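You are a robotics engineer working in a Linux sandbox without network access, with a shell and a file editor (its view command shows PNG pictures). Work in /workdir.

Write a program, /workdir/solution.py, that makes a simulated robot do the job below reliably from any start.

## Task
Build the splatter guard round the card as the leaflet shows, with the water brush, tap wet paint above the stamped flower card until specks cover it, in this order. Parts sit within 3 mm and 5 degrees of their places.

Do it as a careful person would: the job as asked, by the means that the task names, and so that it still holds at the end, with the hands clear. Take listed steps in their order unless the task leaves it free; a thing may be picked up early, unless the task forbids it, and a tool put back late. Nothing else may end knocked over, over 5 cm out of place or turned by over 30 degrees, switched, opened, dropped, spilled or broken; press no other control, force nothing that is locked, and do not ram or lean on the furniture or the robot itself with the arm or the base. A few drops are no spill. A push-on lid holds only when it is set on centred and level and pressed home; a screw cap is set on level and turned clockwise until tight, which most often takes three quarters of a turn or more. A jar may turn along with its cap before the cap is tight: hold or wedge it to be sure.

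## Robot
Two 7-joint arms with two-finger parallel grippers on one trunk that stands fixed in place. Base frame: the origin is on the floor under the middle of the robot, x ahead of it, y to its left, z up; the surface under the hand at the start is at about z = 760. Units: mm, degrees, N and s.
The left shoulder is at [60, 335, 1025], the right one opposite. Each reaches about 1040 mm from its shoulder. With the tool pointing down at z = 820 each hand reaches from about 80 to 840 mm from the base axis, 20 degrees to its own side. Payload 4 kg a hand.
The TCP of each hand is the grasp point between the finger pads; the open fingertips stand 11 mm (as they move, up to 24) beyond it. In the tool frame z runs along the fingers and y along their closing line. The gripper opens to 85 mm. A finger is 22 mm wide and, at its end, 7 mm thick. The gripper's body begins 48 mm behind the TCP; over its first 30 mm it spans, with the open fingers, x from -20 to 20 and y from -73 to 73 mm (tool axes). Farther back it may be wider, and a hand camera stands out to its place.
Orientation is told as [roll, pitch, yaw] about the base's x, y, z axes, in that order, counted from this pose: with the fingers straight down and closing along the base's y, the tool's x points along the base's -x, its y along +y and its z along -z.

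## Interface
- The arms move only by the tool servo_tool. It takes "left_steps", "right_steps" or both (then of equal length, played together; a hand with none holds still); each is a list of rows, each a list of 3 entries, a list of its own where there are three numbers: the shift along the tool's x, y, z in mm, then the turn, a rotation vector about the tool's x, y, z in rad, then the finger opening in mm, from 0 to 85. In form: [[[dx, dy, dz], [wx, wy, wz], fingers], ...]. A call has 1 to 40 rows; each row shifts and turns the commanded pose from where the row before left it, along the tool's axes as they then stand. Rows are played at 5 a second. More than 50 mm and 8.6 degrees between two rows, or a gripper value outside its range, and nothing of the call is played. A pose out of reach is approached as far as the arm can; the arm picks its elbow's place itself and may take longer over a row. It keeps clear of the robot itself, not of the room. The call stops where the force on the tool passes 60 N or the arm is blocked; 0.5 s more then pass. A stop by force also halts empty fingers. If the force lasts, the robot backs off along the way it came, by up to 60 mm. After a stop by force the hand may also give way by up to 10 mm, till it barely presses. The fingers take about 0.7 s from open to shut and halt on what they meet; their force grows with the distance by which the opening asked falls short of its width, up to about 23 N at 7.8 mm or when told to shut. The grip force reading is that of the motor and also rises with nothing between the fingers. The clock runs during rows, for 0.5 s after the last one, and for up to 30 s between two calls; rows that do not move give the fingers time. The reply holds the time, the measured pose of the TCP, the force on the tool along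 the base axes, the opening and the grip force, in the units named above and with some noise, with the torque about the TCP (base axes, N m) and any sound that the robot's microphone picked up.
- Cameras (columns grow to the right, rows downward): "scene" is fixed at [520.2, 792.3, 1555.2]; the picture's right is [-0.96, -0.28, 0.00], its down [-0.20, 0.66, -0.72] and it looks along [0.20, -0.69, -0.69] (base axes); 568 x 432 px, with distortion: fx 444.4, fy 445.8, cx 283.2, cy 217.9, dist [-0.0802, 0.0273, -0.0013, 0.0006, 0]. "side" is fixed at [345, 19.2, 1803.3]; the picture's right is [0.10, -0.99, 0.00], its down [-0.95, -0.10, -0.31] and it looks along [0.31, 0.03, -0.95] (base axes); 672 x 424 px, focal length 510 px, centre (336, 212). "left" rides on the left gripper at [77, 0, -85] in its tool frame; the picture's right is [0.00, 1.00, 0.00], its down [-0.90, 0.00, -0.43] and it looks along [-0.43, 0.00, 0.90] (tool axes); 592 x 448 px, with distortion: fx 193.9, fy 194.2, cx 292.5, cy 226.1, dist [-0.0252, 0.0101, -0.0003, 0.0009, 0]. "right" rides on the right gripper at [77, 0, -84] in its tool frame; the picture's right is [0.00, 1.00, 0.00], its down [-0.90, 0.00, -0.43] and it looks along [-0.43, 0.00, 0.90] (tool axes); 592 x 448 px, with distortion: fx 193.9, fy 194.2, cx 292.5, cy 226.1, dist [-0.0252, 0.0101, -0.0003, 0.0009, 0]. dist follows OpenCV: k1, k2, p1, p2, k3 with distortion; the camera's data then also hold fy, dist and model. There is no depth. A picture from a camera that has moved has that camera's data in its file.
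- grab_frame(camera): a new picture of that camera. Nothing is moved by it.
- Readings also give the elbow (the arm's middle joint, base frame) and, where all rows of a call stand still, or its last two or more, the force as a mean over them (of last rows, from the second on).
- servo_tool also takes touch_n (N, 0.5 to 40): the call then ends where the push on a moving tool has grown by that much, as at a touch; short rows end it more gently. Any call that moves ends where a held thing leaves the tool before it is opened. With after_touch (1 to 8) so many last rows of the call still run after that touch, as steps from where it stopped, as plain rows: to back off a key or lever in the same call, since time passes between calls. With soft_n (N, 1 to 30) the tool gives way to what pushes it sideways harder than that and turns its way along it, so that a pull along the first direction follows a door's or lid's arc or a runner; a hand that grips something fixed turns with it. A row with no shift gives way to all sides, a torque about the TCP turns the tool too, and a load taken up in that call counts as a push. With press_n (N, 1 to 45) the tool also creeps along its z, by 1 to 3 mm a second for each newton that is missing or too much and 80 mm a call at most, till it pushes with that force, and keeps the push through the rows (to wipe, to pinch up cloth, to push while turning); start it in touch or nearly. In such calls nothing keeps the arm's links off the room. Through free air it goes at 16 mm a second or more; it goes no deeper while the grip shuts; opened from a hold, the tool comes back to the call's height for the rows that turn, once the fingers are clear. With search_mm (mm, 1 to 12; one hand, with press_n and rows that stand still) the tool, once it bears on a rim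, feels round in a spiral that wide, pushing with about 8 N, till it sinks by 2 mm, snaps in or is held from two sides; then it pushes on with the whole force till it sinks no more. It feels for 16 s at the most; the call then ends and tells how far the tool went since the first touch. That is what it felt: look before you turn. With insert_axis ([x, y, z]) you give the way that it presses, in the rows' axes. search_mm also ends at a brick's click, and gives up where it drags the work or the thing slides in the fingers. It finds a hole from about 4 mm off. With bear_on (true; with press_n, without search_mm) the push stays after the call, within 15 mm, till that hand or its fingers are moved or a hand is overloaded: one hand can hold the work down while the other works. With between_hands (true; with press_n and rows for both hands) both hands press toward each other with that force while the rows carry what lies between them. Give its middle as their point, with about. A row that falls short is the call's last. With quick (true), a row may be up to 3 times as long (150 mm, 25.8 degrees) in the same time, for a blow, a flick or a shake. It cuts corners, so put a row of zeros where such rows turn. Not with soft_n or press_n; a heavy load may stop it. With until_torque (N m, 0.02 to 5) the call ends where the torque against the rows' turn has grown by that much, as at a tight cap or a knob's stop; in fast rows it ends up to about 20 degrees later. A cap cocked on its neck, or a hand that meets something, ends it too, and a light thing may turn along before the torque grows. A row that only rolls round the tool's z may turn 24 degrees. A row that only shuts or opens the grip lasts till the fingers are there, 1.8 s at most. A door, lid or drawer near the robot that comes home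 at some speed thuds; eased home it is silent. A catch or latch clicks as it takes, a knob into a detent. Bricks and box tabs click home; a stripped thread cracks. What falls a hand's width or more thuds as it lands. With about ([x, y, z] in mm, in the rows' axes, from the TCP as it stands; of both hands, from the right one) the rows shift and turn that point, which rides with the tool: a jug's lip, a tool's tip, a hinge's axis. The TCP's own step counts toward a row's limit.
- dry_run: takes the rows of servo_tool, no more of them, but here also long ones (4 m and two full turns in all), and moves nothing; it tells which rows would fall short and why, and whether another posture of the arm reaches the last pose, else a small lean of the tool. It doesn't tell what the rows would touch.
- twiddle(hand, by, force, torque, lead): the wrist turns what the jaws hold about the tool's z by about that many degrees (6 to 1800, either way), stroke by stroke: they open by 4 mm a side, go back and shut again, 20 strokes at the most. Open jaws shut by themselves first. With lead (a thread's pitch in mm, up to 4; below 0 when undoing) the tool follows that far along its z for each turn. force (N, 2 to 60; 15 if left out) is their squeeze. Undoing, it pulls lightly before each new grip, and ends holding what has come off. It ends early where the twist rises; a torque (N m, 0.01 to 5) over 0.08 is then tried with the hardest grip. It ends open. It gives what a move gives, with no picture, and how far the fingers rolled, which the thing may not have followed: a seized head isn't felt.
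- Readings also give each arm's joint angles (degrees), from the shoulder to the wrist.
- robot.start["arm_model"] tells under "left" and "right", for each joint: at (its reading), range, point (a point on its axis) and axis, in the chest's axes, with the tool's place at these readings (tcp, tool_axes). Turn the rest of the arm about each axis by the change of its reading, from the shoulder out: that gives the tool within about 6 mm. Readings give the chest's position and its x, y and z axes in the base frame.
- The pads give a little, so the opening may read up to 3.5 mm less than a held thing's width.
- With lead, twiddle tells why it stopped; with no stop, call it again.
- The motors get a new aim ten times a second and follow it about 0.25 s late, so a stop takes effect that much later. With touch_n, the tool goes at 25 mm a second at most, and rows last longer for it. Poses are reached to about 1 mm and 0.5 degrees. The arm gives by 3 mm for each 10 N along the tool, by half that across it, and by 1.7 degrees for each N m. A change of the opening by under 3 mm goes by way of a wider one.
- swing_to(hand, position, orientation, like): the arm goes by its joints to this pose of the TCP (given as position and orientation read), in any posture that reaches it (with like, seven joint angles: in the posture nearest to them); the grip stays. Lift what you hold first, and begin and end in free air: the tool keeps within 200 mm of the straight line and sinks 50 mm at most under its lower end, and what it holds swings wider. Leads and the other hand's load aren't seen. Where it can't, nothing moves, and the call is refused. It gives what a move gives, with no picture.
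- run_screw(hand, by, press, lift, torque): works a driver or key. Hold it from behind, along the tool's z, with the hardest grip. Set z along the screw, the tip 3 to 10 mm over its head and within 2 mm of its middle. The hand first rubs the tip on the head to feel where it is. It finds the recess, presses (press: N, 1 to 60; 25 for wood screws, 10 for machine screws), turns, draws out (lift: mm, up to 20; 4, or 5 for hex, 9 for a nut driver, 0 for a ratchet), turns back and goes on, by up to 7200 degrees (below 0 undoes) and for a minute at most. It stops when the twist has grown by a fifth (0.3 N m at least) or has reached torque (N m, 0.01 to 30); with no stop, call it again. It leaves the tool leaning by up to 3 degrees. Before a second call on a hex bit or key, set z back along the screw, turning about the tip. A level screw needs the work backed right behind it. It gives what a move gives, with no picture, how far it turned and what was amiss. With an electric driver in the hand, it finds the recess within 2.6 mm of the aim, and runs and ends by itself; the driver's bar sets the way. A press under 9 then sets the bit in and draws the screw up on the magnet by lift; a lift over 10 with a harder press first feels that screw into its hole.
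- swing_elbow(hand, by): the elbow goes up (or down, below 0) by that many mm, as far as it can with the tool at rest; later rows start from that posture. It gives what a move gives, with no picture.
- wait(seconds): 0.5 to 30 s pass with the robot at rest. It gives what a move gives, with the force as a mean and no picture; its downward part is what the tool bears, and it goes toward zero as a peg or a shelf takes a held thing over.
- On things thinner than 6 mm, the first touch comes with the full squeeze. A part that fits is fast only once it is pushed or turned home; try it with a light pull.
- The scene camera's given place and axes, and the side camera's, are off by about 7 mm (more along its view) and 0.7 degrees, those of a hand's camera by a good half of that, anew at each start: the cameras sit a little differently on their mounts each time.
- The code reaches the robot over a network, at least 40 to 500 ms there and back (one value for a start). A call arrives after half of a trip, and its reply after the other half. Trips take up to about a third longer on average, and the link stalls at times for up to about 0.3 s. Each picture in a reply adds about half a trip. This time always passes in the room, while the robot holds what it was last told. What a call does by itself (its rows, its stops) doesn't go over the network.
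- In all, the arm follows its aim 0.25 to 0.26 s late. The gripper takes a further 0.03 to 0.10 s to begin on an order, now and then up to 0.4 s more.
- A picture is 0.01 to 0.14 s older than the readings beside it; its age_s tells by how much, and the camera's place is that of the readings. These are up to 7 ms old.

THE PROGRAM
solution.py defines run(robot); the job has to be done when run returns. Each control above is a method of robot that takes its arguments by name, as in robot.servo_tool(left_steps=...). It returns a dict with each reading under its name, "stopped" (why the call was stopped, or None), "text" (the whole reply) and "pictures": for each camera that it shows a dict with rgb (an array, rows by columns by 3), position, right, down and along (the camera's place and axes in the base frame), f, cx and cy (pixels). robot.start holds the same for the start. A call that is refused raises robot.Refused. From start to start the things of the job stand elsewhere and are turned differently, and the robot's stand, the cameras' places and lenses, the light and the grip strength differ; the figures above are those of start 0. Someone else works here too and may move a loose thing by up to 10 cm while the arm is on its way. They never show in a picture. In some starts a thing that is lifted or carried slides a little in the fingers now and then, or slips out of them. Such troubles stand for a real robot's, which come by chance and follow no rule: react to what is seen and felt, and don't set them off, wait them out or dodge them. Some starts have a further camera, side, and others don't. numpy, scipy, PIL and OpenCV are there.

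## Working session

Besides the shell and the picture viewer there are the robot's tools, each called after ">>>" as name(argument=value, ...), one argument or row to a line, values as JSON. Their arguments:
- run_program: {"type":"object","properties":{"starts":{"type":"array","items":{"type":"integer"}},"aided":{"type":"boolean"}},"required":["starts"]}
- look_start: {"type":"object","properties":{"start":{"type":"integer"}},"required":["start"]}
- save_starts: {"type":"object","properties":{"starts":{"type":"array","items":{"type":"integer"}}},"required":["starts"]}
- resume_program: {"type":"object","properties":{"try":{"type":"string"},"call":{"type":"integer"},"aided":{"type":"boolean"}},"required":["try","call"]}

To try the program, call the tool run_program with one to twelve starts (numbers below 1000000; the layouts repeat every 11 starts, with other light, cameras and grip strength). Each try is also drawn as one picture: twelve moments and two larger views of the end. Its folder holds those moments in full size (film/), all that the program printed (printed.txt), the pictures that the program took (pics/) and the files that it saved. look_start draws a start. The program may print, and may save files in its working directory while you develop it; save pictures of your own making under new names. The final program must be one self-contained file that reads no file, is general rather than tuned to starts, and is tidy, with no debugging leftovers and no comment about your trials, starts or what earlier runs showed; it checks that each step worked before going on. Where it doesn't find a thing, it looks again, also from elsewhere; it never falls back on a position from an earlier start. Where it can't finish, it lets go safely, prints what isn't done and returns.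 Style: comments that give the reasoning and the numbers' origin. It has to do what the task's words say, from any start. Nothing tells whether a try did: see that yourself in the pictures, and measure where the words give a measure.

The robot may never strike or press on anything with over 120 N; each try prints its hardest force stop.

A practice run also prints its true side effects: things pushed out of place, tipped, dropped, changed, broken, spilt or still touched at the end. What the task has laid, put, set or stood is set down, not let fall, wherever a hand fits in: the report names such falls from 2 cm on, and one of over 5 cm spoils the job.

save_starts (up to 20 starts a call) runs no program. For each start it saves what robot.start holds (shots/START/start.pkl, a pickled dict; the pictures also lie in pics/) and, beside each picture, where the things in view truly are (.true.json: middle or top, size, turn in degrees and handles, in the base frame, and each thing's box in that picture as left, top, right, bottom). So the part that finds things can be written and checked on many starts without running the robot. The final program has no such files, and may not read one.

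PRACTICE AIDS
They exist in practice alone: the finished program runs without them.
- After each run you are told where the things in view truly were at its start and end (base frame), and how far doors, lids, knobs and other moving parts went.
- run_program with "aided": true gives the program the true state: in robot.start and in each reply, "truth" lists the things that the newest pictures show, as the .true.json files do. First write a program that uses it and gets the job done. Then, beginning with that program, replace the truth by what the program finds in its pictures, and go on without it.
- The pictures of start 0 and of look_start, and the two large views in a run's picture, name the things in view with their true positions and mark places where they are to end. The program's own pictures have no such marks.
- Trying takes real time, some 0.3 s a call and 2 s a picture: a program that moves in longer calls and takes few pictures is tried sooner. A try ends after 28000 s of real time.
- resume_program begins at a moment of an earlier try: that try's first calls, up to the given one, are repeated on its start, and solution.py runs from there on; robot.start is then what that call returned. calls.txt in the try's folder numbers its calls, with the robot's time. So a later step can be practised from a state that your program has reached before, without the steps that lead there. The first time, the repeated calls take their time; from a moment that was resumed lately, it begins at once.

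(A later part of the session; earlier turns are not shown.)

>>> run_program(
  starts=[212,213,214,215,216,217,218,219,220,221,222,223],
)

```text
start 212: the program ran to its end; ended at 1200 s after 574 calls; force stops 0; side effects: none; picture: runs/077_start212/film.png
truly, at the start (base frame, mm): grooved post middle [653.0, -344.0, 801.0], turned 88.0 degrees; long guard panel middle [591.0, -85.0, 805.0], turned 0.0 degrees; grooved post middle [608.0, -352.0, 801.0], turned -80.0 degrees; long guard panel middle [591.0, -123.0, 805.0], turned 0.0 degrees; short guard panel middle [587.0, -161.0, 798.0], turned 0.0 degrees; wooden guard brace middle [587.0, -250.0, 774.0], turned 0.0 degrees; wooden tapping rod middle [587.0, -286.0, 786.0], turned -90.0 degrees; water brush middle [610.0, 16.0, 770.0], turned 90.0 degrees; stamped flower card middle [643.0, 178.0, 763.0], its own corners [[535.0, 222.0, 763.0], [536.0, 133.0, 763.0], [752.0, 135.0, 763.0], [751.0, 223.0, 763.0]], 100% lying open; water brush head middle [540.0, 16.0, 770.0], turned 90.0 degrees; small project board middle [587.0, -185.0, 773.0], turned -90.0 degrees; black lamp head middle [905.0, -58.0, 1188.0], turned to -0.0 degrees (shut 0.0, open 35.0); green guard rail middle [776.0, 179.0, 770.0], turned -90.0 degrees; cutting mat middle [701.0, 250.0, 761.0], turned -90.0 degrees; rinse jar middle [800.0, -150.0, 801.0], turned -90.0 degrees; sponge middle [745.0, -425.0, 776.0]
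truly, at the end (base frame, mm): grooved post middle [776.0, 259.0, 808.0], turned -90.0 degrees; long guard panel middle [665.0, 258.0, 799.0], turned 0.0 degrees; grooved post middle [776.0, 99.0, 808.0], turned 0.0 degrees; long guard panel middle [665.0, 99.0, 799.0], turned 0.0 degrees; short guard panel middle [776.0, 179.0, 806.0], turned 90.0 degrees; wooden guard brace middle [776.0, 178.0, 842.0], turned 90.0 degrees; wooden tapping rod middle [596.0, 178.0, 823.0], turned 0.0 degrees; water brush middle [615.0, 15.0, 770.0], turned 90.0 degrees; stamped flower card middle [643.0, 178.0, 763.0], its own corners [[535.0, 222.0, 763.0], [536.0, 134.0, 763.0], [752.0, 135.0, 763.0], [751.0, 223.0, 763.0]], 100% lying open; water brush head middle [545.0, 15.0, 770.0], turned 90.0 degrees; water brush tuft middle [514.0, 15.0, 769.0], turned to 0.3 degrees (shut 0.0, open 65.0); cutting mat middle [701.0, 250.0, 761.0], turned -90.0 degrees; green guard rail middle [776.0, 179.0, 770.0], turned -90.0 degrees; rinse jar middle [800.0, -150.0, 801.0], turned -90.0 degrees; brush cover middle [856.0, -6.0, 771.0], turned 20.0 degrees; small project board middle [587.0, -185.0, 773.0], turned -90.0 degrees
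truly, parts that move: black lamp head turns from 0 (shut) to 35 (open) degrees: -0 at the start, -0 to -0 on the way, -0 at the end; water brush tuft turns from 0 (shut) to 65 (open) degrees: 0 at the start, -0.1 to 0.3 on the way, 0.3 at the end; spare water brush tuft turns from 0 (shut) to 65 (open) degrees: 0 at the start, 0 to 0 on the way, 0 at the end; white lamp head turns from 0 (shut) to 35 (open) degrees: -0 at the start, -0 to -0 on the way, -0 at the end
Done: finding the things.
Done: building the guard.
Done: spattering the card.
Done: the last check of the guard.

start 213: the program ran to its end; ended at 1383 s after 680 calls; force stops 0; side effects: none; picture: runs/077_start213/film.png
truly, at the start (base frame, mm): grooved post middle [552.0, -289.0, 801.0], turned -176.0 degrees; long guard panel middle [627.0, -41.0, 805.0], turned 0.0 degrees; grooved post middle [628.0, -324.0, 801.0], turned 136.0 degrees; long guard panel middle [627.0, -79.0, 805.0], turned 0.0 degrees; short guard panel middle [623.0, -117.0, 798.0], turned 0.0 degrees; wooden guard brace middle [622.0, -206.0, 774.0], turned 0.0 degrees; wooden tapping rod middle [622.0, -241.0, 786.0], turned -90.0 degrees; water brush middle [660.0, 66.0, 770.0], turned 90.0 degrees; stamped flower card middle [693.0, 228.0, 763.0], its own corners [[585.0, 272.0, 763.0], [586.0, 183.0, 763.0], [802.0, 185.0, 763.0], [801.0, 273.0, 763.0]], 100% lying open; water brush head middle [590.0, 66.0, 770.0], turned 90.0 degrees; small project board middle [623.0, -141.0, 773.0], turned -90.0 degrees; sponge middle [795.0, -375.0, 776.0]
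truly, at the end (base frame, mm): grooved post middle [826.0, 309.0, 808.0], turned -89.0 degrees; long guard panel middle [717.0, 309.0, 799.0], turned 0.0 degrees; grooved post middle [826.0, 149.0, 808.0], turned 179.0 degrees; long guard panel middle [716.0, 150.0, 799.0], turned 0.0 degrees; short guard panel middle [826.0, 229.0, 806.0], turned 90.0 degrees; wooden guard brace middle [827.0, 229.0, 842.0], turned 90.0 degrees; wooden tapping rod middle [648.0, 229.0, 823.0], turned -180.0 degrees; water brush middle [663.0, 65.0, 770.0], turned 91.0 degrees; stamped flower card middle [693.0, 228.0, 763.0], its own corners [[585.0, 272.0, 763.0], [586.0, 183.0, 763.0], [802.0, 185.0, 763.0], [801.0, 274.0, 763.0]], 100% lying open; water brush head middle [593.0, 64.0, 770.0], turned 91.0 degrees; cutting mat middle [751.0, 300.0, 761.0], turned -90.0 degrees; green guard rail middle [826.0, 229.0, 770.0], turned -90.0 degrees; rinse jar middle [850.0, -100.0, 801.0], turned -90.0 degrees; brush cover middle [906.0, 44.0, 771.0], turned 20.0 degrees; small project board middle [623.0, -141.0, 773.0], turned -90.0 degrees; splatter guard leaflet middle [934.0, 310.0, 902.0], turned -90.0 degrees
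truly, parts that move: water brush tuft turns from 0 (shut) to 65 (open) degrees: 0 at the start, -0.3 to 0.4 on the way, -0.3 at the end
Done: finding the things.
Mishap: the brace has shifted, so the grasp is to be chosen anew.
Done: building the guard.
Done: spattering the card.
Done: the last check of the guard.

start 214: the program ran to its end; ended at 1066 s after 560 calls; force stops 0; side effects: none; picture: runs/077_start214/film.png
truly, at the start (base frame, mm): grooved post middle [562.0, -167.0, 810.0], turned 177.0 degrees; long guard panel middle [591.0, -35.0, 805.0], turned 0.0 degrees; grooved post middle [663.0, -213.0, 796.0], turned -179.0 degrees; long guard panel middle [591.0, -73.0, 805.0], turned 0.0 degrees; short guard panel middle [587.0, -111.0, 798.0], turned 0.0 degrees; wooden guard brace middle [551.0, -308.0, 765.0], turned 176.0 degrees; wooden tapping rod middle [587.0, -235.0, 786.0], turned -90.0 degrees; water brush middle [610.0, 66.0, 770.0], turned 90.0 degrees; stamped flower card middle [643.0, 228.0, 763.0], its own corners [[535.0, 272.0, 763.0], [536.0, 183.0, 763.0], [752.0, 185.0, 763.0], [751.0, 273.0, 763.0]], 100% lying open; water brush head middle [540.0, 66.0, 770.0], turned 90.0 degrees; cutting mat middle [701.0, 300.0, 761.0], turned -90.0 degrees; small project board middle [587.0, -135.0, 773.0], turned -90.0 degrees; green guard rail middle [776.0, 229.0, 770.0], turned -90.0 degrees; sponge middle [745.0, -375.0, 776.0]; porcelain palette middle [620.0, 485.0, 771.0], turned -55.0 degrees; splatter guard leaflet middle [884.0, 310.0, 902.0], turned -90.0 degrees
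truly, at the end (base frame, mm): grooved post middle [776.0, 309.0, 808.0], turned -89.0 degrees; long guard panel middle [665.0, 308.0, 799.0], turned 0.0 degrees; grooved post middle [776.0, 148.0, 808.0], turned 0.0 degrees; long guard panel middle [664.0, 148.0, 799.0], turned 0.0 degrees; short guard panel middle [776.0, 229.0, 806.0], turned 90.0 degrees; wooden guard brace middle [775.0, 228.0, 842.0], turned -90.0 degrees; wooden tapping rod middle [596.0, 229.0, 823.0], turned -180.0 degrees; water brush middle [610.0, 67.0, 770.0], turned -90.0 degrees; stamped flower card middle [643.0, 228.0, 763.0], its own corners [[535.0, 272.0, 763.0], [536.0, 183.0, 763.0], [752.0, 185.0, 763.0], [751.0, 273.0, 763.0]], 100% lying open; water brush head middle [540.0, 67.0, 770.0], turned -89.0 degrees; cutting mat middle [701.0, 300.0, 761.0], turned -90.0 degrees; green guard rail middle [776.0, 229.0, 770.0], turned -90.0 degrees; rinse jar middle [800.0, -100.0, 801.0], turned -90.0 degrees; brush cover middle [856.0, 44.0, 771.0], turned 20.0 degrees; small project board middle [587.0, -135.0, 773.0], turned -90.0 degrees; splatter guard leaflet middle [884.0, 310.0, 902.0], turned -90.0 degrees
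truly, parts that move: water brush tuft turns from 0 (shut) to 65 (open) degrees: 0 at the start, 0 to 0.4 on the way, 0.4 at the end
Done: finding the things.
Done: building the guard.
Done: spattering the card.
Done: the last check of the guard.

start 215: the program ran to its end; ended at 977 s after 497 calls; force stops 0; side effects: none; picture: runs/077_start215/film.png
truly, at the start (base frame, mm): grooved post middle [547.0, -291.0, 801.0], turned -94.0 degrees; long guard panel middle [588.0, -38.0, 805.0], turned -1.0 degrees; grooved post middle [567.0, -150.0, 810.0], turned -134.0 degrees; long guard panel middle [587.0, -76.0, 805.0], turned -1.0 degrees; short guard panel middle [582.0, -114.0, 798.0], turned -1.0 degrees; wooden guard brace middle [580.0, -203.0, 774.0], turned -1.0 degrees; wooden tapping rod middle [580.0, -239.0, 786.0], turned -91.0 degrees; water brush middle [610.0, 66.0, 770.0], turned 90.0 degrees; stamped flower card middle [643.0, 228.0, 763.0], its own corners [[535.0, 272.0, 763.0], [536.0, 183.0, 763.0], [752.0, 185.0, 763.0], [751.0, 273.0, 763.0]], 100% lying open; sponge middle [745.0, -375.0, 776.0]; water brush head middle [540.0, 66.0, 770.0], turned 90.0 degrees; small project board middle [582.0, -138.0, 773.0], turned -91.0 degrees; paper towel middle [775.0, -230.0, 760.0], its own corners [[721.0, -169.0, 760.0], [710.0, -279.0, 760.0], [829.0, -291.0, 760.0], [840.0, -182.0, 760.0]], 100% lying open; water jug middle [890.0, -360.0, 832.0], turned -30.0 degrees; rinse jar middle [800.0, -100.0, 801.0], turned -90.0 degrees; cutting mat middle [701.0, 300.0, 761.0], turned -90.0 degrees
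truly, at the end (base frame, mm): grooved post middle [775.0, 149.0, 808.0], turned 0.0 degrees; long guard panel middle [663.0, 309.0, 799.0], turned 0.0 degrees; grooved post middle [776.0, 309.0, 808.0], turned -90.0 degrees; long guard panel middle [663.0, 149.0, 799.0], turned 0.0 degrees; short guard panel middle [776.0, 229.0, 806.0], turned 90.0 degrees; wooden guard brace middle [776.0, 229.0, 842.0], turned 90.0 degrees; wooden tapping rod middle [593.0, 226.0, 823.0], turned 0.0 degrees; water brush middle [610.0, 66.0, 770.0], turned 89.0 degrees; stamped flower card middle [643.0, 228.0, 763.0], its own corners [[535.0, 272.0, 763.0], [536.0, 183.0, 763.0], [752.0, 185.0, 763.0], [751.0, 274.0, 763.0]], 100% lying open; water brush head middle [540.0, 67.0, 770.0], turned 89.0 degrees; cutting mat middle [701.0, 300.0, 761.0], turned -90.0 degrees; water brush tuft middle [509.0, 67.0, 770.0], turned to 0.2 degrees (shut 0.0, open 65.0); green guard rail middle [776.0, 229.0, 770.0], turned -90.0 degrees; rinse jar middle [800.0, -100.0, 801.0], turned -90.0 degrees; brush cover middle [856.0, 44.0, 771.0], turned 20.0 degrees; small project board middle [582.0, -138.0, 773.0], turned -91.0 degrees
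truly, parts that move: water brush tuft turns from 0 (shut) to 65 (open) degrees: 0 at the start, -0.1 to 0.2 on the way, 0.2 at the end; white lamp head turns from 0 (shut) to 35 (open) degrees: -0 at the start, -0 to -0 on the way, -0 at the end
Done: finding the things.
Done: building the guard.
Done: spattering the card.
Done: the last check of the guard.

start 216: the program ran to its end; ended at 890 s after 456 calls; force stops 0; side effects: none; picture: runs/077_start216/film.png
truly, at the start (base frame, mm): grooved post middle [561.0, -348.0, 801.0], turned -150.0 degrees; long guard panel middle [641.0, -85.0, 805.0], turned 0.0 degrees; grooved post middle [708.0, -336.0, 801.0], turned -3.0 degrees; long guard panel middle [641.0, -123.0, 805.0], turned 0.0 degrees; short guard panel middle [637.0, -161.0, 798.0], turned 0.0 degrees; wooden guard brace middle [637.0, -250.0, 774.0], turned 0.0 degrees; wooden tapping rod middle [637.0, -286.0, 786.0], turned -90.0 degrees; water brush middle [660.0, 16.0, 770.0], turned 90.0 degrees; stamped flower card middle [693.0, 178.0, 763.0], its own corners [[585.0, 222.0, 763.0], [586.0, 133.0, 763.0], [802.0, 135.0, 763.0], [801.0, 223.0, 763.0]], 100% lying open; water brush head middle [590.0, 16.0, 770.0], turned 90.0 degrees; small project board middle [637.0, -185.0, 773.0], turned -90.0 degrees
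truly, at the end (base frame, mm): grooved post middle [826.0, 99.0, 808.0], turned -90.0 degrees; long guard panel middle [716.0, 259.0, 799.0], turned 0.0 degrees; grooved post middle [826.0, 259.0, 808.0], turned -180.0 degrees; long guard panel middle [715.0, 99.0, 799.0], turned 0.0 degrees; short guard panel middle [826.0, 179.0, 806.0], turned 90.0 degrees; wooden guard brace middle [826.0, 179.0, 842.0], turned 90.0 degrees; wooden tapping rod middle [646.0, 179.0, 823.0], turned 180.0 degrees; water brush middle [661.0, 14.0, 770.0], turned 89.0 degrees; stamped flower card middle [693.0, 178.0, 763.0], its own corners [[585.0, 222.0, 763.0], [586.0, 133.0, 763.0], [802.0, 135.0, 763.0], [801.0, 224.0, 763.0]], 100% lying open; water brush head middle [591.0, 15.0, 770.0], turned 89.0 degrees; water brush tuft middle [560.0, 15.0, 770.0], turned to 0.2 degrees (shut 0.0, open 65.0); cutting mat middle [751.0, 250.0, 761.0], turned -90.0 degrees; green guard rail middle [826.0, 179.0, 770.0], turned -90.0 degrees; rinse jar middle [850.0, -150.0, 801.0], turned -90.0 degrees; brush cover middle [906.0, -6.0, 771.0], turned 20.0 degrees; small project board middle [637.0, -185.0, 773.0], turned -90.0 degrees
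truly, parts that move: water brush tuft turns from 0 (shut) to 65 (open) degrees: 0 at the start, -0.1 to 0.3 on the way, 0.2 at the end; spare water brush tuft turns from 0 (shut) to 65 (open) degrees: 0 at the start, 0 to 0 on the way, 0 at the end
Done: finding the things.
Done: building the guard.
Done: spattering the card.
Done: the last check of the guard.

start 217: the program ran to its end; ended at 1436 s after 675 calls; force stops 0; side effects: none; picture: runs/077_start217/film.png
truly, at the start (base frame, mm): grooved post middle [520.0, -170.0, 795.0], turned 9.0 degrees; long guard panel middle [590.0, 1.0, 805.0], turned -2.0 degrees; grooved post middle [669.0, -153.0, 810.0], turned 10.0 degrees; long guard panel middle [589.0, -37.0, 805.0], turned -2.0 degrees; short guard panel middle [583.0, -75.0, 798.0], turned -2.0 degrees; wooden guard brace middle [536.0, -299.0, 765.0], turned -6.0 degrees; wooden tapping rod middle [579.0, -199.0, 786.0], turned -92.0 degrees; water brush middle [610.0, 116.0, 770.0], turned 90.0 degrees; stamped flower card middle [643.0, 278.0, 763.0], its own corners [[535.0, 322.0, 763.0], [536.0, 233.0, 763.0], [752.0, 235.0, 763.0], [751.0, 323.0, 763.0]], 100% lying open; small project board middle [582.0, -99.0, 773.0], turned -92.0 degrees; water brush head middle [540.0, 116.0, 770.0], turned 90.0 degrees; sponge middle [745.0, -325.0, 776.0]; paper towel middle [775.0, -180.0, 760.0], its own corners [[721.0, -119.0, 760.0], [710.0, -229.0, 760.0], [829.0, -241.0, 760.0], [840.0, -132.0, 760.0]], 100% lying open; rinse jar middle [800.0, -50.0, 801.0], turned -90.0 degrees; water jug middle [890.0, -310.0, 832.0], turned -30.0 degrees
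truly, at the end (base frame, mm): grooved post middle [777.0, 199.0, 808.0], turned -90.0 degrees; long guard panel middle [664.0, 359.0, 799.0], turned 0.0 degrees; grooved post middle [776.0, 359.0, 808.0], turned 0.0 degrees; long guard panel middle [665.0, 198.0, 799.0], turned 0.0 degrees; short guard panel middle [776.0, 278.0, 806.0], turned 90.0 degrees; wooden guard brace middle [777.0, 278.0, 842.0], turned 90.0 degrees; wooden tapping rod middle [596.0, 277.0, 823.0], turned 0.0 degrees; water brush middle [608.0, 115.0, 770.0], turned -90.0 degrees; stamped flower card middle [643.0, 278.0, 763.0], its own corners [[535.0, 322.0, 763.0], [535.0, 233.0, 763.0], [751.0, 235.0, 763.0], [751.0, 323.0, 763.0]], 100% lying open; water brush head middle [539.0, 115.0, 770.0], turned -90.0 degrees; cutting mat middle [701.0, 350.0, 761.0], turned -90.0 degrees; water brush tuft middle [507.0, 115.0, 770.0], turned to 0.1 degrees (shut 0.0, open 65.0); green guard rail middle [776.0, 279.0, 770.0], turned -90.0 degrees; rinse jar middle [800.0, -50.0, 801.0], turned -90.0 degrees; brush cover middle [856.0, 94.0, 771.0], turned 20.0 degrees; small project board middle [582.0, -99.0, 773.0], turned -92.0 degrees
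truly, parts that move: water brush tuft turns from 0 (shut) to 65 (open) degrees: 0 at the start, -0.1 to 0.2 on the way, 0.1 at the end; heat tool switch slides from 0 (shut) to 8 (open) mm: 0 at the start, 0 to 0 on the way, 0 at the end
Done: finding the things.
Done: building the guard.
Mishap: the brush left the left hand.
solution.py:1463: UserWarning: Gimbal lock detected. Setting third angle to zero since it is not possible to uniquely determine all angles.
  for hand, grasp in self.plan(thing, ends, last):
Mishap: the hands were held up: out of reach.
Done: spattering the card.
Done: the last check of the guard.

start 218: the program ran to its end; ended at 937 s after 479 calls; force stops 0; side effects: none; picture: runs/077_start218/film.png
truly, at the start (base frame, mm): grooved post middle [622.0, -355.0, 801.0], turned -130.0 degrees; long guard panel middle [586.0, -103.0, 805.0], turned 0.0 degrees; grooved post middle [558.0, -364.0, 801.0], turned -77.0 degrees; long guard panel middle [586.0, -141.0, 805.0], turned 0.0 degrees; short guard panel middle [582.0, -179.0, 798.0], turned 0.0 degrees; wooden guard brace middle [583.0, -268.0, 774.0], turned 0.0 degrees; wooden tapping rod middle [583.0, -303.0, 786.0], turned -90.0 degrees; water brush middle [610.0, 16.0, 770.0], turned 90.0 degrees; stamped flower card middle [643.0, 178.0, 763.0], its own corners [[535.0, 222.0, 763.0], [536.0, 133.0, 763.0], [752.0, 135.0, 763.0], [751.0, 223.0, 763.0]], 100% lying open; water brush head middle [540.0, 16.0, 770.0], turned 90.0 degrees; small project board middle [582.0, -203.0, 773.0], turned -90.0 degrees; sponge middle [745.0, -425.0, 776.0]; black lamp head middle [905.0, -58.0, 1188.0], turned to -0.0 degrees (shut 0.0, open 35.0);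 cutting mat middle [701.0, 250.0, 761.0], turned -90.0 degrees; green guard rail middle [776.0, 179.0, 770.0], turned -90.0 degrees; paper towel middle [775.0, -280.0, 760.0], its own corners [[721.0, -219.0, 760.0], [710.0, -329.0, 760.0], [829.0, -341.0, 760.0], [840.0, -232.0, 760.0]], 100% lying open
truly, at the end (base frame, mm): grooved post middle [776.0, 259.0, 808.0], turned 1.0 degrees; long guard panel middle [666.0, 258.0, 799.0], turned 0.0 degrees; grooved post middle [776.0, 99.0, 808.0], turned 0.0 degrees; long guard panel middle [666.0, 98.0, 799.0], turned 0.0 degrees; short guard panel middle [776.0, 179.0, 806.0], turned 90.0 degrees; wooden guard brace middle [777.0, 179.0, 842.0], turned 90.0 degrees; wooden tapping rod middle [598.0, 179.0, 823.0], turned 0.0 degrees; water brush middle [610.0, 15.0, 770.0], turned 90.0 degrees; stamped flower card middle [643.0, 178.0, 763.0], its own corners [[535.0, 222.0, 763.0], [536.0, 133.0, 763.0], [752.0, 135.0, 763.0], [751.0, 224.0, 763.0]], 100% lying open; water brush head middle [540.0, 14.0, 770.0], turned 90.0 degrees; cutting mat middle [701.0, 250.0, 761.0], turned -90.0 degrees; water brush tuft middle [509.0, 14.0, 770.0], turned to 0.2 degrees (shut 0.0, open 65.0); green guard rail middle [776.0, 179.0, 770.0], turned -90.0 degrees; rinse jar middle [800.0, -150.0, 801.0], turned -90.0 degrees; brush cover middle [856.0, -6.0, 771.0], turned 20.0 degrees; small project board middle [582.0, -203.0, 773.0], turned -90.0 degrees
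truly, parts that move: black lamp head turns from 0 (shut) to 35 (open) degrees: -0 at the start, -0 to -0 on the way, -0 at the end; water brush tuft turns from 0 (shut) to 65 (open) degrees: 0 at the start, 0 to 0.3 on the way, 0.2 at the end; white lamp head turns from 0 (shut) to 35 (open) degrees: -0 at the start, -0 to -0 on the way, -0 at the end
Done: finding the things.
Done: building the guard.
Done: spattering the card.
Done: the last check of the guard.

start 219: the program ran to its end; ended at 882 s after 471 calls; force stops 0; side effects: none; picture: runs/077_start219/film.png
truly, at the start (base frame, mm): grooved post middle [500.0, -216.0, 799.0], turned -10.0 degrees; long guard panel middle [591.0, -35.0, 805.0], turned 0.0 degrees; grooved post middle [657.0, -153.0, 812.0], turned -90.0 degrees; long guard panel middle [591.0, -73.0, 805.0], turned 0.0 degrees; short guard panel middle [587.0, -111.0, 798.0], turned 0.0 degrees; wooden guard brace middle [583.0, -355.0, 765.0], turned -42.0 degrees; wooden tapping rod middle [587.0, -235.0, 786.0], turned -89.0 degrees; water brush middle [610.0, 66.0, 770.0], turned 90.0 degrees; stamped flower card middle [643.0, 228.0, 763.0], its own corners [[535.0, 272.0, 763.0], [536.0, 183.0, 763.0], [752.0, 185.0, 763.0], [751.0, 273.0, 763.0]], 100% lying open; water brush head middle [540.0, 66.0, 770.0], turned 90.0 degrees; small project board middle [587.0, -135.0, 773.0], turned -90.0 degrees; cutting mat middle [701.0, 300.0, 761.0], turned -90.0 degrees; sponge middle [745.0, -375.0, 776.0]; green guard rail middle [776.0, 229.0, 770.0], turned -90.0 degrees; paper towel middle [775.0, -230.0, 760.0], its own corners [[721.0, -169.0, 760.0], [710.0, -279.0, 760.0], [829.0, -291.0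, 760.0], [840.0, -182.0, 760.0]], 100% lying open; porcelain palette middle [620.0, 485.0, 771.0], turned -55.0 degrees
truly, at the end (base frame, mm): grooved post middle [776.0, 149.0, 808.0], turned 90.0 degrees; long guard panel middle [666.0, 308.0, 799.0], turned 0.0 degrees; grooved post middle [775.0, 309.0, 808.0], turned 1.0 degrees; long guard panel middle [666.0, 148.0, 799.0], turned 0.0 degrees; short guard panel middle [776.0, 229.0, 806.0], turned 90.0 degrees; wooden guard brace middle [776.0, 228.0, 842.0], turned 90.0 degrees; wooden tapping rod middle [597.0, 228.0, 823.0], turned 0.0 degrees; water brush middle [609.0, 64.0, 770.0], turned 91.0 degrees; stamped flower card middle [643.0, 228.0, 763.0], its own corners [[535.0, 272.0, 763.0], [536.0, 183.0, 763.0], [752.0, 185.0, 763.0], [751.0, 274.0, 763.0]], 100% lying open; water brush head middle [540.0, 63.0, 770.0], turned 91.0 degrees; cutting mat middle [701.0, 300.0, 761.0], turned -90.0 degrees; water brush tuft middle [508.0, 63.0, 770.0], turned to 0.1 degrees (shut 0.0, open 65.0); green guard rail middle [776.0, 229.0, 770.0], turned -90.0 degrees; rinse jar middle [800.0, -100.0, 801.0], turned -90.0 degrees; brush cover middle [856.0, 44.0, 771.0], turned 20.0 degrees; small project board middle [587.0, -135.0, 773.0], turned -90.0 degrees
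truly, parts that move: water brush tuft turns from 0 (shut) to 65 (open) degrees: 0 at the start, 0 to 0.3 on the way, 0.1 at the end; white lamp head turns from 0 (shut) to 35 (open) degrees: -0 at the start, -0 to -0 on the way, -0 at the end
Done: finding the things.
Done: building the guard.
Done: spattering the card.
Done: the last check of the guard.

start 220: the program ran to its end; ended at 1010 s after 555 calls; force stops 0; side effects: none; picture: runs/077_start220/film.png
truly, at the start (base frame, mm): grooved post middle [617.0, -103.0, 812.0], turned -90.0 degrees; long guard panel middle [691.0, 15.0, 805.0], turned 0.0 degrees; grooved post middle [618.0, -248.0, 801.0], turned -38.0 degrees; long guard panel middle [691.0, -23.0, 805.0], turned 0.0 degrees; short guard panel middle [687.0, -61.0, 798.0], turned 0.0 degrees; wooden guard brace middle [687.0, -150.0, 774.0], turned 0.0 degrees; wooden tapping rod middle [687.0, -186.0, 786.0], turned -90.0 degrees; water brush middle [710.0, 116.0, 770.0], turned 90.0 degrees; stamped flower card middle [743.0, 279.0, 763.0], its own corners [[635.0, 322.0, 763.0], [636.0, 233.0, 763.0], [852.0, 235.0, 763.0], [851.0, 324.0, 763.0]], 100% lying open; water brush head middle [640.0, 116.0, 770.0], turned 90.0 degrees; small project board middle [687.0, -85.0, 773.0], turned -90.0 degrees; cutting mat middle [801.0, 350.0, 761.0], turned -90.0 degrees
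truly, at the end (base frame, mm): grooved post middle [876.0, 359.0, 808.0], turned -1.0 degrees; long guard panel middle [766.0, 359.0, 799.0], turned 0.0 degrees; grooved post middle [876.0, 199.0, 808.0], turned 0.0 degrees; long guard panel middle [766.0, 199.0, 799.0], turned 0.0 degrees; short guard panel middle [876.0, 279.0, 806.0], turned 90.0 degrees; wooden guard brace middle [876.0, 280.0, 842.0], turned 90.0 degrees; wooden tapping rod middle [697.0, 280.0, 823.0], turned 180.0 degrees; water brush middle [711.0, 116.0, 770.0], turned 90.0 degrees; stamped flower card middle [743.0, 279.0, 763.0], its own corners [[635.0, 322.0, 763.0], [636.0, 233.0, 763.0], [852.0, 235.0, 763.0], [851.0, 324.0, 763.0]], 100% lying open; water brush head middle [641.0, 115.0, 770.0], turned 90.0 degrees; cutting mat middle [801.0, 350.0, 761.0], turned -90.0 degrees; water brush tuft middle [610.0, 115.0, 770.0], turned to 0.1 degrees (shut 0.0, open 65.0); green guard rail middle [876.0, 279.0, 770.0], turned -90.0 degrees; rinse jar middle [900.0, -50.0, 801.0], turned -90.0 degrees; brush cover middle [956.0, 94.0, 771.0], turned 20.0 degrees; small project board middle [687.0, -85.0, 773.0], turned -90.0 degrees
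truly, parts that move: water brush tuft turns from 0 (shut) to 65 (open) degrees: 0 at the start, 0 to 0.2 on the way, 0.1 at the end; black lamp head turns from 0 (shut) to 35 (open) degrees: -0 at the start, -0 to -0 on the way, -0 at the end
Done: finding the things.
Done: building the guard.
Done: spattering the card.
Done: the last check of the guard.

start 221: the program ran to its end; ended at 1156 s after 579 calls; force stops 0; side effects: none; picture: runs/077_start221/film.png
truly, at the start (base frame, mm): grooved post middle [741.0, -101.0, 774.0], turned -85.0 degrees; long guard panel middle [596.0, 8.0, 805.0], turned 0.0 degrees; grooved post middle [607.0, -244.0, 801.0], turned 145.0 degrees; long guard panel middle [595.0, -30.0, 805.0], turned 0.0 degrees; short guard panel middle [591.0, -68.0, 798.0], turned 0.0 degrees; wooden guard brace middle [591.0, -158.0, 774.0], turned 0.0 degrees; wooden tapping rod middle [591.0, -193.0, 786.0], turned -90.0 degrees; water brush middle [610.0, 116.0, 770.0], turned 90.0 degrees; stamped flower card middle [643.0, 278.0, 763.0], its own corners [[535.0, 322.0, 763.0], [536.0, 233.0, 763.0], [752.0, 235.0, 763.0], [751.0, 323.0, 763.0]], 100% lying open; water brush head middle [540.0, 116.0, 770.0], turned 90.0 degrees; small project board middle [591.0, -92.0, 773.0], turned -90.0 degrees; cutting mat middle [701.0, 350.0, 761.0], turned -90.0 degrees
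truly, at the end (base frame, mm): grooved post middle [776.0, 359.0, 808.0], turned -90.0 degrees; long guard panel middle [665.0, 359.0, 799.0], turned 0.0 degrees; grooved post middle [776.0, 199.0, 808.0], turned -179.0 degrees; long guard panel middle [665.0, 198.0, 799.0], turned 0.0 degrees; short guard panel middle [776.0, 278.0, 806.0], turned 90.0 degrees; wooden guard brace middle [776.0, 278.0, 842.0], turned 90.0 degrees; wooden tapping rod middle [596.0, 277.0, 823.0], turned 0.0 degrees; water brush middle [609.0, 116.0, 770.0], turned 90.0 degrees; stamped flower card middle [643.0, 278.0, 763.0], its own corners [[535.0, 322.0, 763.0], [536.0, 233.0, 763.0], [752.0, 235.0, 763.0], [751.0, 323.0, 763.0]], 100% lying open; water brush head middle [539.0, 116.0, 770.0], turned 90.0 degrees; cutting mat middle [701.0, 350.0, 761.0], turned -90.0 degrees; water brush tuft middle [508.0, 116.0, 769.0], turned to 0.3 degrees (shut 0.0, open 65.0); green guard rail middle [776.0, 279.0, 770.0], turned -90.0 degrees; rinse jar middle [800.0, -50.0, 801.0], turned -90.0 degrees; brush cover middle [856.0, 94.0, 771.0], turned 20.0 degrees; small project board middle [591.0, -93.0, 773.0], turned -90.0 degrees
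truly, parts that move: water brush tuft turns from 0 (shut) to 65 (open) degrees: 0 at the start, 0 to 0.3 on the way, 0.3 at the end
Done: finding the things.
Done: building the guard.
Done: spattering the card.
Done: the last check of the guard.

start 222: the program ran to its end; ended at 1271 s after 615 calls; force stops 0; side effects: water brush/cap was dropped, not set down; picture: runs/077_start222/film.png
truly, at the start (base frame, mm): grooved post middle [470.0, -250.0, 778.0], turned 117.0 degrees; long guard panel middle [625.0, -93.0, 805.0], turned -1.0 degrees; grooved post middle [603.0, -244.0, 783.0], turned -79.0 degrees; long guard panel middle [625.0, -131.0, 805.0], turned -1.0 degrees; short guard panel middle [620.0, -169.0, 798.0], turned -1.0 degrees; wooden guard brace middle [618.0, -405.0, 765.0], turned 169.0 degrees; wooden tapping rod middle [619.0, -293.0, 786.0], turned -91.0 degrees; water brush middle [660.0, 16.0, 770.0], turned 90.0 degrees; stamped flower card middle [693.0, 178.0, 763.0], its own corners [[585.0, 222.0, 763.0], [586.0, 133.0, 763.0], [802.0, 135.0, 763.0], [801.0, 223.0, 763.0]], 100% lying open; water brush head middle [590.0, 16.0, 770.0], turned 90.0 degrees; small project board middle [620.0, -193.0, 773.0], turned -91.0 degrees; cutting mat middle [751.0, 250.0, 761.0], turned -90.0 degrees; green guard rail middle [826.0, 179.0, 770.0], turned -90.0 degrees; sponge middle [795.0, -425.0, 776.0]
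truly, at the end (base frame, mm): grooved post middle [826.0, 99.0, 808.0], turned 180.0 degrees; long guard panel middle [715.0, 259.0, 799.0], turned 0.0 degrees; grooved post middle [827.0, 259.0, 808.0], turned -180.0 degrees; long guard panel middle [716.0, 98.0, 799.0], turned 0.0 degrees; short guard panel middle [827.0, 179.0, 806.0], turned 90.0 degrees; wooden guard brace middle [827.0, 179.0, 842.0], turned -90.0 degrees; wooden tapping rod middle [647.0, 185.0, 823.0], turned 0.0 degrees; water brush middle [661.0, 15.0, 770.0], turned 90.0 degrees; stamped flower card middle [693.0, 178.0, 763.0], its own corners [[585.0, 222.0, 763.0], [586.0, 133.0, 763.0], [802.0, 135.0, 763.0], [801.0, 223.0, 763.0]], 100% lying open; water brush head middle [591.0, 15.0, 770.0], turned 90.0 degrees; cutting mat middle [751.0, 250.0, 761.0], turned -90.0 degrees; green guard rail middle [826.0, 179.0, 770.0], turned -90.0 degrees; rinse jar middle [850.0, -150.0, 801.0], turned -90.0 degrees; brush cover middle [906.0, -6.0, 771.0], turned 20.0 degrees; small project board middle [620.0, -193.0, 773.0], turned -91.0 degrees; splatter guard leaflet middle [934.0, 260.0, 902.0], turned -90.0 degrees
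truly, parts that move: water brush tuft turns from 0 (shut) to 65 (open) degrees: 0 at the start, -0.1 to 0.3 on the way, 0.1 at the end; heat tool switch slides from 0 (shut) to 8 (open) mm: 0 at the start, 0 to 0 on the way, 0 at the end
Done: finding the things.
Mishap: the rod does not sit right.
Done: building the guard.
Mishap: the brush left the left hand.
Done: spattering the card.
Done: the last check of the guard.

start 223: the program ran to its end; ended at 1216 s after 654 calls; force stops 0; side effects: none; picture: runs/077_start223/film.png
truly, at the start (base frame, mm): grooved post middle [653.0, -344.0, 801.0], turned 88.0 degrees; long guard panel middle [591.0, -85.0, 805.0], turned 0.0 degrees; grooved post middle [608.0, -352.0, 801.0], turned -80.0 degrees; long guard panel middle [591.0, -123.0, 805.0], turned 0.0 degrees; short guard panel middle [587.0, -161.0, 798.0], turned 0.0 degrees; wooden guard brace middle [587.0, -250.0, 774.0], turned 0.0 degrees; wooden tapping rod middle [587.0, -286.0, 786.0], turned -90.0 degrees; water brush middle [610.0, 16.0, 770.0], turned 90.0 degrees; stamped flower card middle [643.0, 178.0, 763.0], its own corners [[535.0, 222.0, 763.0], [536.0, 133.0, 763.0], [752.0, 135.0, 763.0], [751.0, 223.0, 763.0]], 100% lying open; water brush head middle [540.0, 16.0, 770.0], turned 90.0 degrees; cutting mat middle [701.0, 250.0, 761.0], turned -90.0 degrees; small project board middle [587.0, -185.0, 773.0], turned -90.0 degrees; sponge middle [745.0, -425.0, 776.0]; green guard rail middle [776.0, 179.0, 770.0], turned -90.0 degrees
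truly, at the end (base frame, mm): grooved post middle [776.0, 259.0, 808.0], turned -90.0 degrees; long guard panel middle [666.0, 259.0, 799.0], turned 0.0 degrees; grooved post middle [776.0, 99.0, 808.0], turned 0.0 degrees; long guard panel middle [666.0, 99.0, 799.0], turned 0.0 degrees; short guard panel middle [776.0, 179.0, 806.0], turned 90.0 degrees; wooden guard brace middle [776.0, 179.0, 842.0], turned 90.0 degrees; wooden tapping rod middle [596.0, 179.0, 823.0], turned 0.0 degrees; water brush middle [611.0, 15.0, 770.0], turned 90.0 degrees; stamped flower card middle [643.0, 178.0, 763.0], its own corners [[535.0, 222.0, 763.0], [536.0, 133.0, 763.0], [752.0, 135.0, 763.0], [751.0, 224.0, 763.0]], 100% lying open; water brush head middle [541.0, 15.0, 770.0], turned 90.0 degrees; cutting mat middle [701.0, 250.0, 761.0], turned -90.0 degrees; green guard rail middle [776.0, 179.0, 770.0], turned -90.0 degrees; rinse jar middle [800.0, -150.0, 801.0], turned -90.0 degrees; brush cover middle [856.0, -6.0, 771.0], turned 20.0 degrees; small project board middle [587.0, -185.0, 773.0], turned -90.0 degrees; splatter guard leaflet middle [884.0, 260.0, 902.0], turned -90.0 degrees
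truly, parts that move: water brush tuft turns from 0 (shut) to 65 (open) degrees: 0 at the start, -0.1 to 0.3 on the way, 0.3 at the end; black lamp head turns from 0 (shut) to 35 (open) degrees: -0 at the start, -0 to -0 on the way, -0 at the end; white lamp head turns from 0 (shut) to 35 (open) degrees: -0 at the start, -0 to -0 on the way, -0 at the end
Done: finding the things.
Done: building the guard.
Not done in full: some of the card still has few specks.
Done: spattering the card.
Done: the last check of the guard.
```

```bash
cd /workdir; python3 dev/taps.py $(for s in 212 213 214 215 216 217 218 219 220 221 222 223; do echo 077_start$s; done) 2>&1 | cut -c1-150; for s in 212 213 214 215 216 217 218 219 220 221 222 223; do grep "  specks" runs/077_start$s/log.txt | tail -1 | sed 's/mid.*cells//' | cut -c1-200; done
```

```text
077_start212
 30  r5 <.2> l6 <.8> [20 a6] r5 <.2> l7 l4 l5
 24  <.7> [-40 a6] r6 <.2> l7 l5
 19  <.1> [-30 a4] r8 <.2> l5
 15  <.7> [90 a4] r5 <.2> l4 l6 l5
 14  <.3> [-40 a5] r5 <.2> l4 l7 l5
 14  <.4> [80 a5] r6 <.3> l5
 22  <.3> [-40 a5] r7 <.2> l4
 27  <.5> [80 a4] r7 <.2> l4
 29  <.3> [0 a5] r6 <.2> l4 l6
  5  <.1> [-10 a6] r6 <.1> l8 l4
 16  r4 <.0> l4 <.3> [-40 a5] r4 <.2> l7 l4
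077_start213
 22  r9 <.1> l5 <.9> [20 a4] r6 <.2> l3 l4 l6
 16  <1.0> [-40 a6] r5 <.2> l8 l5
 23  <.1> [-30 a5] r6 <.2> l5
 24  <.8> [80 a5] r5 <.2> l5
 13  <.2> [10 a5] r7 <?> l4
 39  <.2> [0 a5] r6 <.2> l4
 22  <.2> [0 a5] r6 <.2> l5
 25  <.0> [-50 a5] r5 <.3> l5
 19  <.8> [0 a5] r9 <.2> l4
 23  <1.0> [90 a4] r8 <.2> l5
 10  <.3> [0 a5] r6 <.2> l4
 12  r5 <.2> l4 l6 <.3> [0 a6] r7 <.2> l5
 15  <.3> [0 a6] r5 <.2> l6
 28  <.2> [-50 a6] r9 <.2> l5
077_start214
 21  r4 <.2> l6 <.1> [20 a7] r8 <.3> l4 l7 l6
 25  <.3> [-40 a6] r8 <.2> l3 l6
 23  <.7> [70 a6] r9 <.1> l7 l4 l7 l4
 32  <.2> [-50 a4] r10 <.2> l6
 25  <.7> [80 a6] r7 <.3> l4 l7 l7 l4
 23  <.2> [10 a4] r8 <.2> l4 l6 l4
 24  <.5> [-40 a4] r9 <.3> l4
 35  <.4> [10 a5] r9 <.2> l5
 23  <.2> [20 a5] r8 <.3> l5
 23  <.2> [10 a5] r6 <.3> l4 l6 l4
077_start215
 19  r5 <.3> l5 <.3> [20 a5] r9 <.2> l5
 15  <.1> [-40 a4] r6 <.2> l5
 28  <.3> [70 a4] r7 <.3> l4
 21  <.2> [-40 a4] r10 <.2> l4
  3  <.1> [-30 a5] r9 <.4> l5
 19  r7 <.3> l4 l8 l4 <.1> [-30 a4] r6 <.2> l5
  9  <.1> [-30 a5] r3 <.2> l5
 26  r4 <.1> l5 <.1> [-20 a4] r6 <.2> l5
077_start216
 41  r5 <.3> l8 l4 l5 <.4> [20 a5] r9 <.2> l5
 28  <.3> [-30 a5] r6 <.4> l8 l5
 26  <.3> [-30 a5] r12 <.2> l4
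 34  <.4> [0 a4] r7 <.3> l4 l5
 23  <.2> [-50 a5] r6 <.3> l4
 18  <1.0> [80 a5] r7 <.2> l5
077_start217
 18  MISHAP l6 r8 l5 r7 <.1> l4 <.3> [20 a4] r7 <.2> l5
 29  <?> r4 <.1> l4 [-40 a5] r8 <.2> l5
 13  <.0> r5 <.2> l5 [80 a5] MISHAP r16 <.1> l4 l7 l5 <.0> r16 <.1> l5 [80 a4] r4 <.1> l5
 17  <.1> [-30 a4] r6 <.2> l4 l8 l6
 18  <.3> [80 a7] r5 <.2> l5
 14  <?> r4 <.2> l5 [0 a5] r7 <.2> l5
 19  <.1> [-40 a4] r6 <.3> l6
 27  <.3> [80 a6] r8 <.3> l5
 23  <.1> [-20 a5] r9 <.3> l5
077_start218
 29  r8 <.1> l4 l5 <1.1> [20 a4] r8 <.3> l5
 21  <.1> [-40 a4] r5 <.2> l5
 17  <.9> [80 a4] r6 <.3> l4
 24  <.3> [-40 a4] r6 <.8> l5
  5  <.2> [-50 a5] r5 <.2> l4
 33  r4 <.1> l4 l5 <1.0> [80 a5] r7 <.4> l5
 24  <.9> [-40 a4] r6 <.3> l4 l6
077_start219
 33  r6 <.2> l4 <.3> [20 a4] r5 <.4> l4 l7 l7 l5
 20  <.1> [-40 a4] r8 <.3> l4 l7 l4
 31  <.3> [80 a4] r6 <.2> l4 l5
 24  <.2> [-30 a6] r7 <.3> l4
 22  <.5> [70 a5] r6 <.3> l6
 12  <.1> [-20 a6] r14 <1.0> l6
 19  r5 <.2> l7 l5 <.3> [-10 a5] r8 <.3> l4 l7 l4
077_start220
 13  r5 <.2> l5 <.2> [20 a5] r4 <.2> l4 l5
 30  <?> r6 <.1> l6 [70 a6] r6 <.2> l6
 18  <.1> [-40 a5] r6 <.2> l6
 29  <?> r6 <.2> l6 [0 a5] r6 <.2> l6
 22  <.1> [-50 a5] r6 <.2> l5
 11  <.0> [90 a5] r7 <.1> l6
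  7  <.8> [80 a6] r7 <.2> l6
 32  r6 <.1> l5 <.9> [80 a5] r6 <.2> l6
077_start221
 28  r7 <.1> l6 <.3> [20 a6] r8 <.2> l6
 10  <.3> [-40 a5] r6 <.2> l6
 14  <.9> [-30 a7] r6 <.2> l7 l6
 38  <1.1> [20 a6] r6 <.2> l4 l6
 30  <.1> [-30 a6] r8 <.3> l7 l6
 20  <.0> [90 a6] r5 <.2> l4 l8 l4
 12  <?> r14 <.1> l4 l6 [10 a7] r8 <.2> l8 l6
 25  <.2> [10 a5] r6 <.2> l4 l5
 12  <.1> [-50 a6] r6 <.2> l4 l6
 12  <.1> [-50 a7] r8 <.2> l8 l4
 18  <.2> [10 a4] r6 <.2> l6
077_start222
 43  r10 <.3> l4 <1.0> [20 MISHAP r8 l7 l7 l4 r4 <.1> l5 <.2> [20 a5] r5 <.7> l5
 13  <?> r4 <.2> l5 [-50 a5] r6 <.2> l5
 36  <1.1> [80 a5] r10 <.3> l6
 19  <?> r3 <.2> l5 [-30 a5] r8 <.2> l3 l4
 16  <?> r5 <.2> l5 [-20 a6] r8 <?> l7 l4
 21  r5 <.2> l5 <.3> [-30 a4] r8 <.2> l7 l5
 26  <.2> [-10 a5] r5 <.2> l5
077_start223
 29  r4 <.2> l4 <.2> [20 a5] r6 <.2> l4
 27  <.0> [-30 a4] r6 <.2> l4 l6
 36  <.3> [-40 a6] r7 <.2> l5
 49  <.9> [80 a6] r6 <.8> l5
 13  <.6> [-50 a5] r6 <.2> l5
 31  r4 <.2> l5 <.8> [-20 a5] r7 <.2> l5
 20  <.1> [-20 a6] r6 <.2> l4
  8  <.1> [-30 a6] r8 <.2> l4
 24  r6 <.1> l5 <.7> [-10 a5] r7 <.3> l5
 12  <.7> [-10 a5] r5 <.2> l4
  3  <.1> [0 a5] r7 <.3> l4
 25  r5 <.2> l5 <.2> [0 a5] r4 <.3> l4
 15  <.8> [90 a6] r8 <.3> l4
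 13  <.8> [90 a6] r7 <.3> l4 l5
  specks 184 new 16  [[5, 14, 7, 15, 13, 0], [11, 18, 6, 13, 18, 17], [4, 10, 4, 12, 8, 9]] shares [[8, 9, 2, 9, 9, 0], [4, 9, 2, 9, 9, 9], [8, 9, 3, 9, 9, 9]]
  specks 254 new 28  [[8, 23, 8, 28, 20, 0], [13, 25, 5, 24, 19, 11], [7, 14, 4, 18, 17, 10]] shares [[8, 9, 2, 9, 9, 0], [4, 9, 2, 9, 9, 8], [8, 9, 2, 9, 9, 9]]
  specks 225 new 23  [[8, 19, 7, 20, 15, 0], [4, 16, 9, 23, 18, 15], [8, 16, 4, 22, 15, 6]] shares [[9, 9, 3, 9, 9, 0], [5, 9, 3, 9, 9, 9], [8, 9, 3, 9, 9, 9]]
  specks 126 new 26  [[4, 9, 8, 11, 8, 0], [8, 11, 4, 10, 12, 4], [3, 10, 6, 7, 6, 5]] shares [[8, 8, 4, 9, 9, 0], [4, 8, 4, 9, 9, 9], [8, 8, 4, 9, 9, 9]]
  specks 151 new 18  [[5, 13, 3, 18, 8, 0], [12, 11, 1, 12, 11, 13], [6, 10, 4, 10, 9, 5]] shares [[8, 9, 3, 9, 9, 0], [4, 9, 2, 9, 9, 9], [8, 9, 2, 9, 9, 9]]
  specks 157 new 23  [[3, 12, 5, 11, 9, 0], [7, 16, 8, 12, 17, 12], [5, 6, 5, 8, 11, 10]] shares [[8, 9, 3, 9, 9, 0], [4, 9, 3, 9, 9, 9], [8, 9, 3, 9, 9, 9]]
  specks 138 new 24  [[4, 9, 5, 10, 10, 0], [5, 12, 6, 11, 16, 9], [3, 7, 4, 9, 10, 8]] shares [[8, 9, 3, 9, 9, 0], [4, 9, 3, 9, 9, 9], [8, 9, 3, 9, 9, 9]]
  specks 141 new 19  [[4, 9, 6, 13, 12, 0], [5, 10, 4, 11, 8, 10], [7, 11, 3, 12, 11, 5]] shares [[8, 9, 3, 9, 9, 0], [4, 9, 3, 9, 9, 9], [8, 9, 3, 9, 9, 9]]
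  specks 150 new 32  [[4, 7, 3, 7, 11, 1], [4, 13, 7, 15, 26, 9], [4, 5, 3, 9, 12, 10]] shares [[7, 9, 3, 9, 9, 0], [3, 9, 3, 9, 9, 9], [7, 9, 3, 9, 9, 9]]
  specks 194 new 18  [[5, 11, 9, 19, 12, 0], [5, 16, 6, 23, 18, 11], [10, 10, 4, 16, 12, 7]] shares [[8, 9, 3, 9, 8, 0], [4, 9, 3, 9, 9, 9], [8, 9, 3, 9, 9, 9]]
  specks 158 new 26  [[3, 8, 5, 18, 13, 0], [3, 16, 8, 14, 15, 5], [6, 8, 4, 14, 14, 4]] shares [[8, 9, 2, 9, 9, 0], [4, 9, 2, 9, 9, 9], [8, 9, 2, 9, 9, 9]]
  specks 244 new 13  [[2, 20, 9, 20, 20, 1], [8, 23, 7, 26, 17, 17], [7, 14, 8, 11, 24, 10]] shares [[8, 9, 2, 9, 9, 0], [4, 9, 2, 9, 9, 9], [8, 9, 2, 9, 9, 9]]
```

```bash
cd /workdir && cat dev/cards.py; cat > dev/last_cards.py <<'E'
import sys,glob,cv2,numpy as np
ims=[]
for d in sorted(glob.glob(f'/workdir/runs/{sys.argv[1]}_start*')):
    f=sorted(glob.glob(d+'/card*.png'))
    if f:
        im=cv2.imread(f[-1])[30:-30,90:-90].copy(); cv2.putText(im,d.split('start')[-1],(20,40),0,0.7,(0,0,0),2); ims.append(im)
while len(ims)%6: ims.append(ims[0]*0)
cv2.imwrite('/workdir/view/a.png',np.vstack([np.hstack(ims[i:i+6]) for i in range(0,len(ims),6)]))
E
python3 dev/last_cards.py 077
```

```text
import cv2,glob,numpy as np,sys
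rows=[[cv2.resize(cv2.imread(f)[25:600,80:345],None,fx=.62,fy=.62,interpolation=cv2.INTER_AREA) for f in sorted(glob.glob(f'/workdir/runs/{s}/card*.png'))] for s in sys.argv[1:]]
n=max(map(len,rows))
cv2.imwrite('/workdir/view/a.png',np.vstack([np.hstack(r+[r[0]*0]*(n-len(r))) for r in rows]))
```

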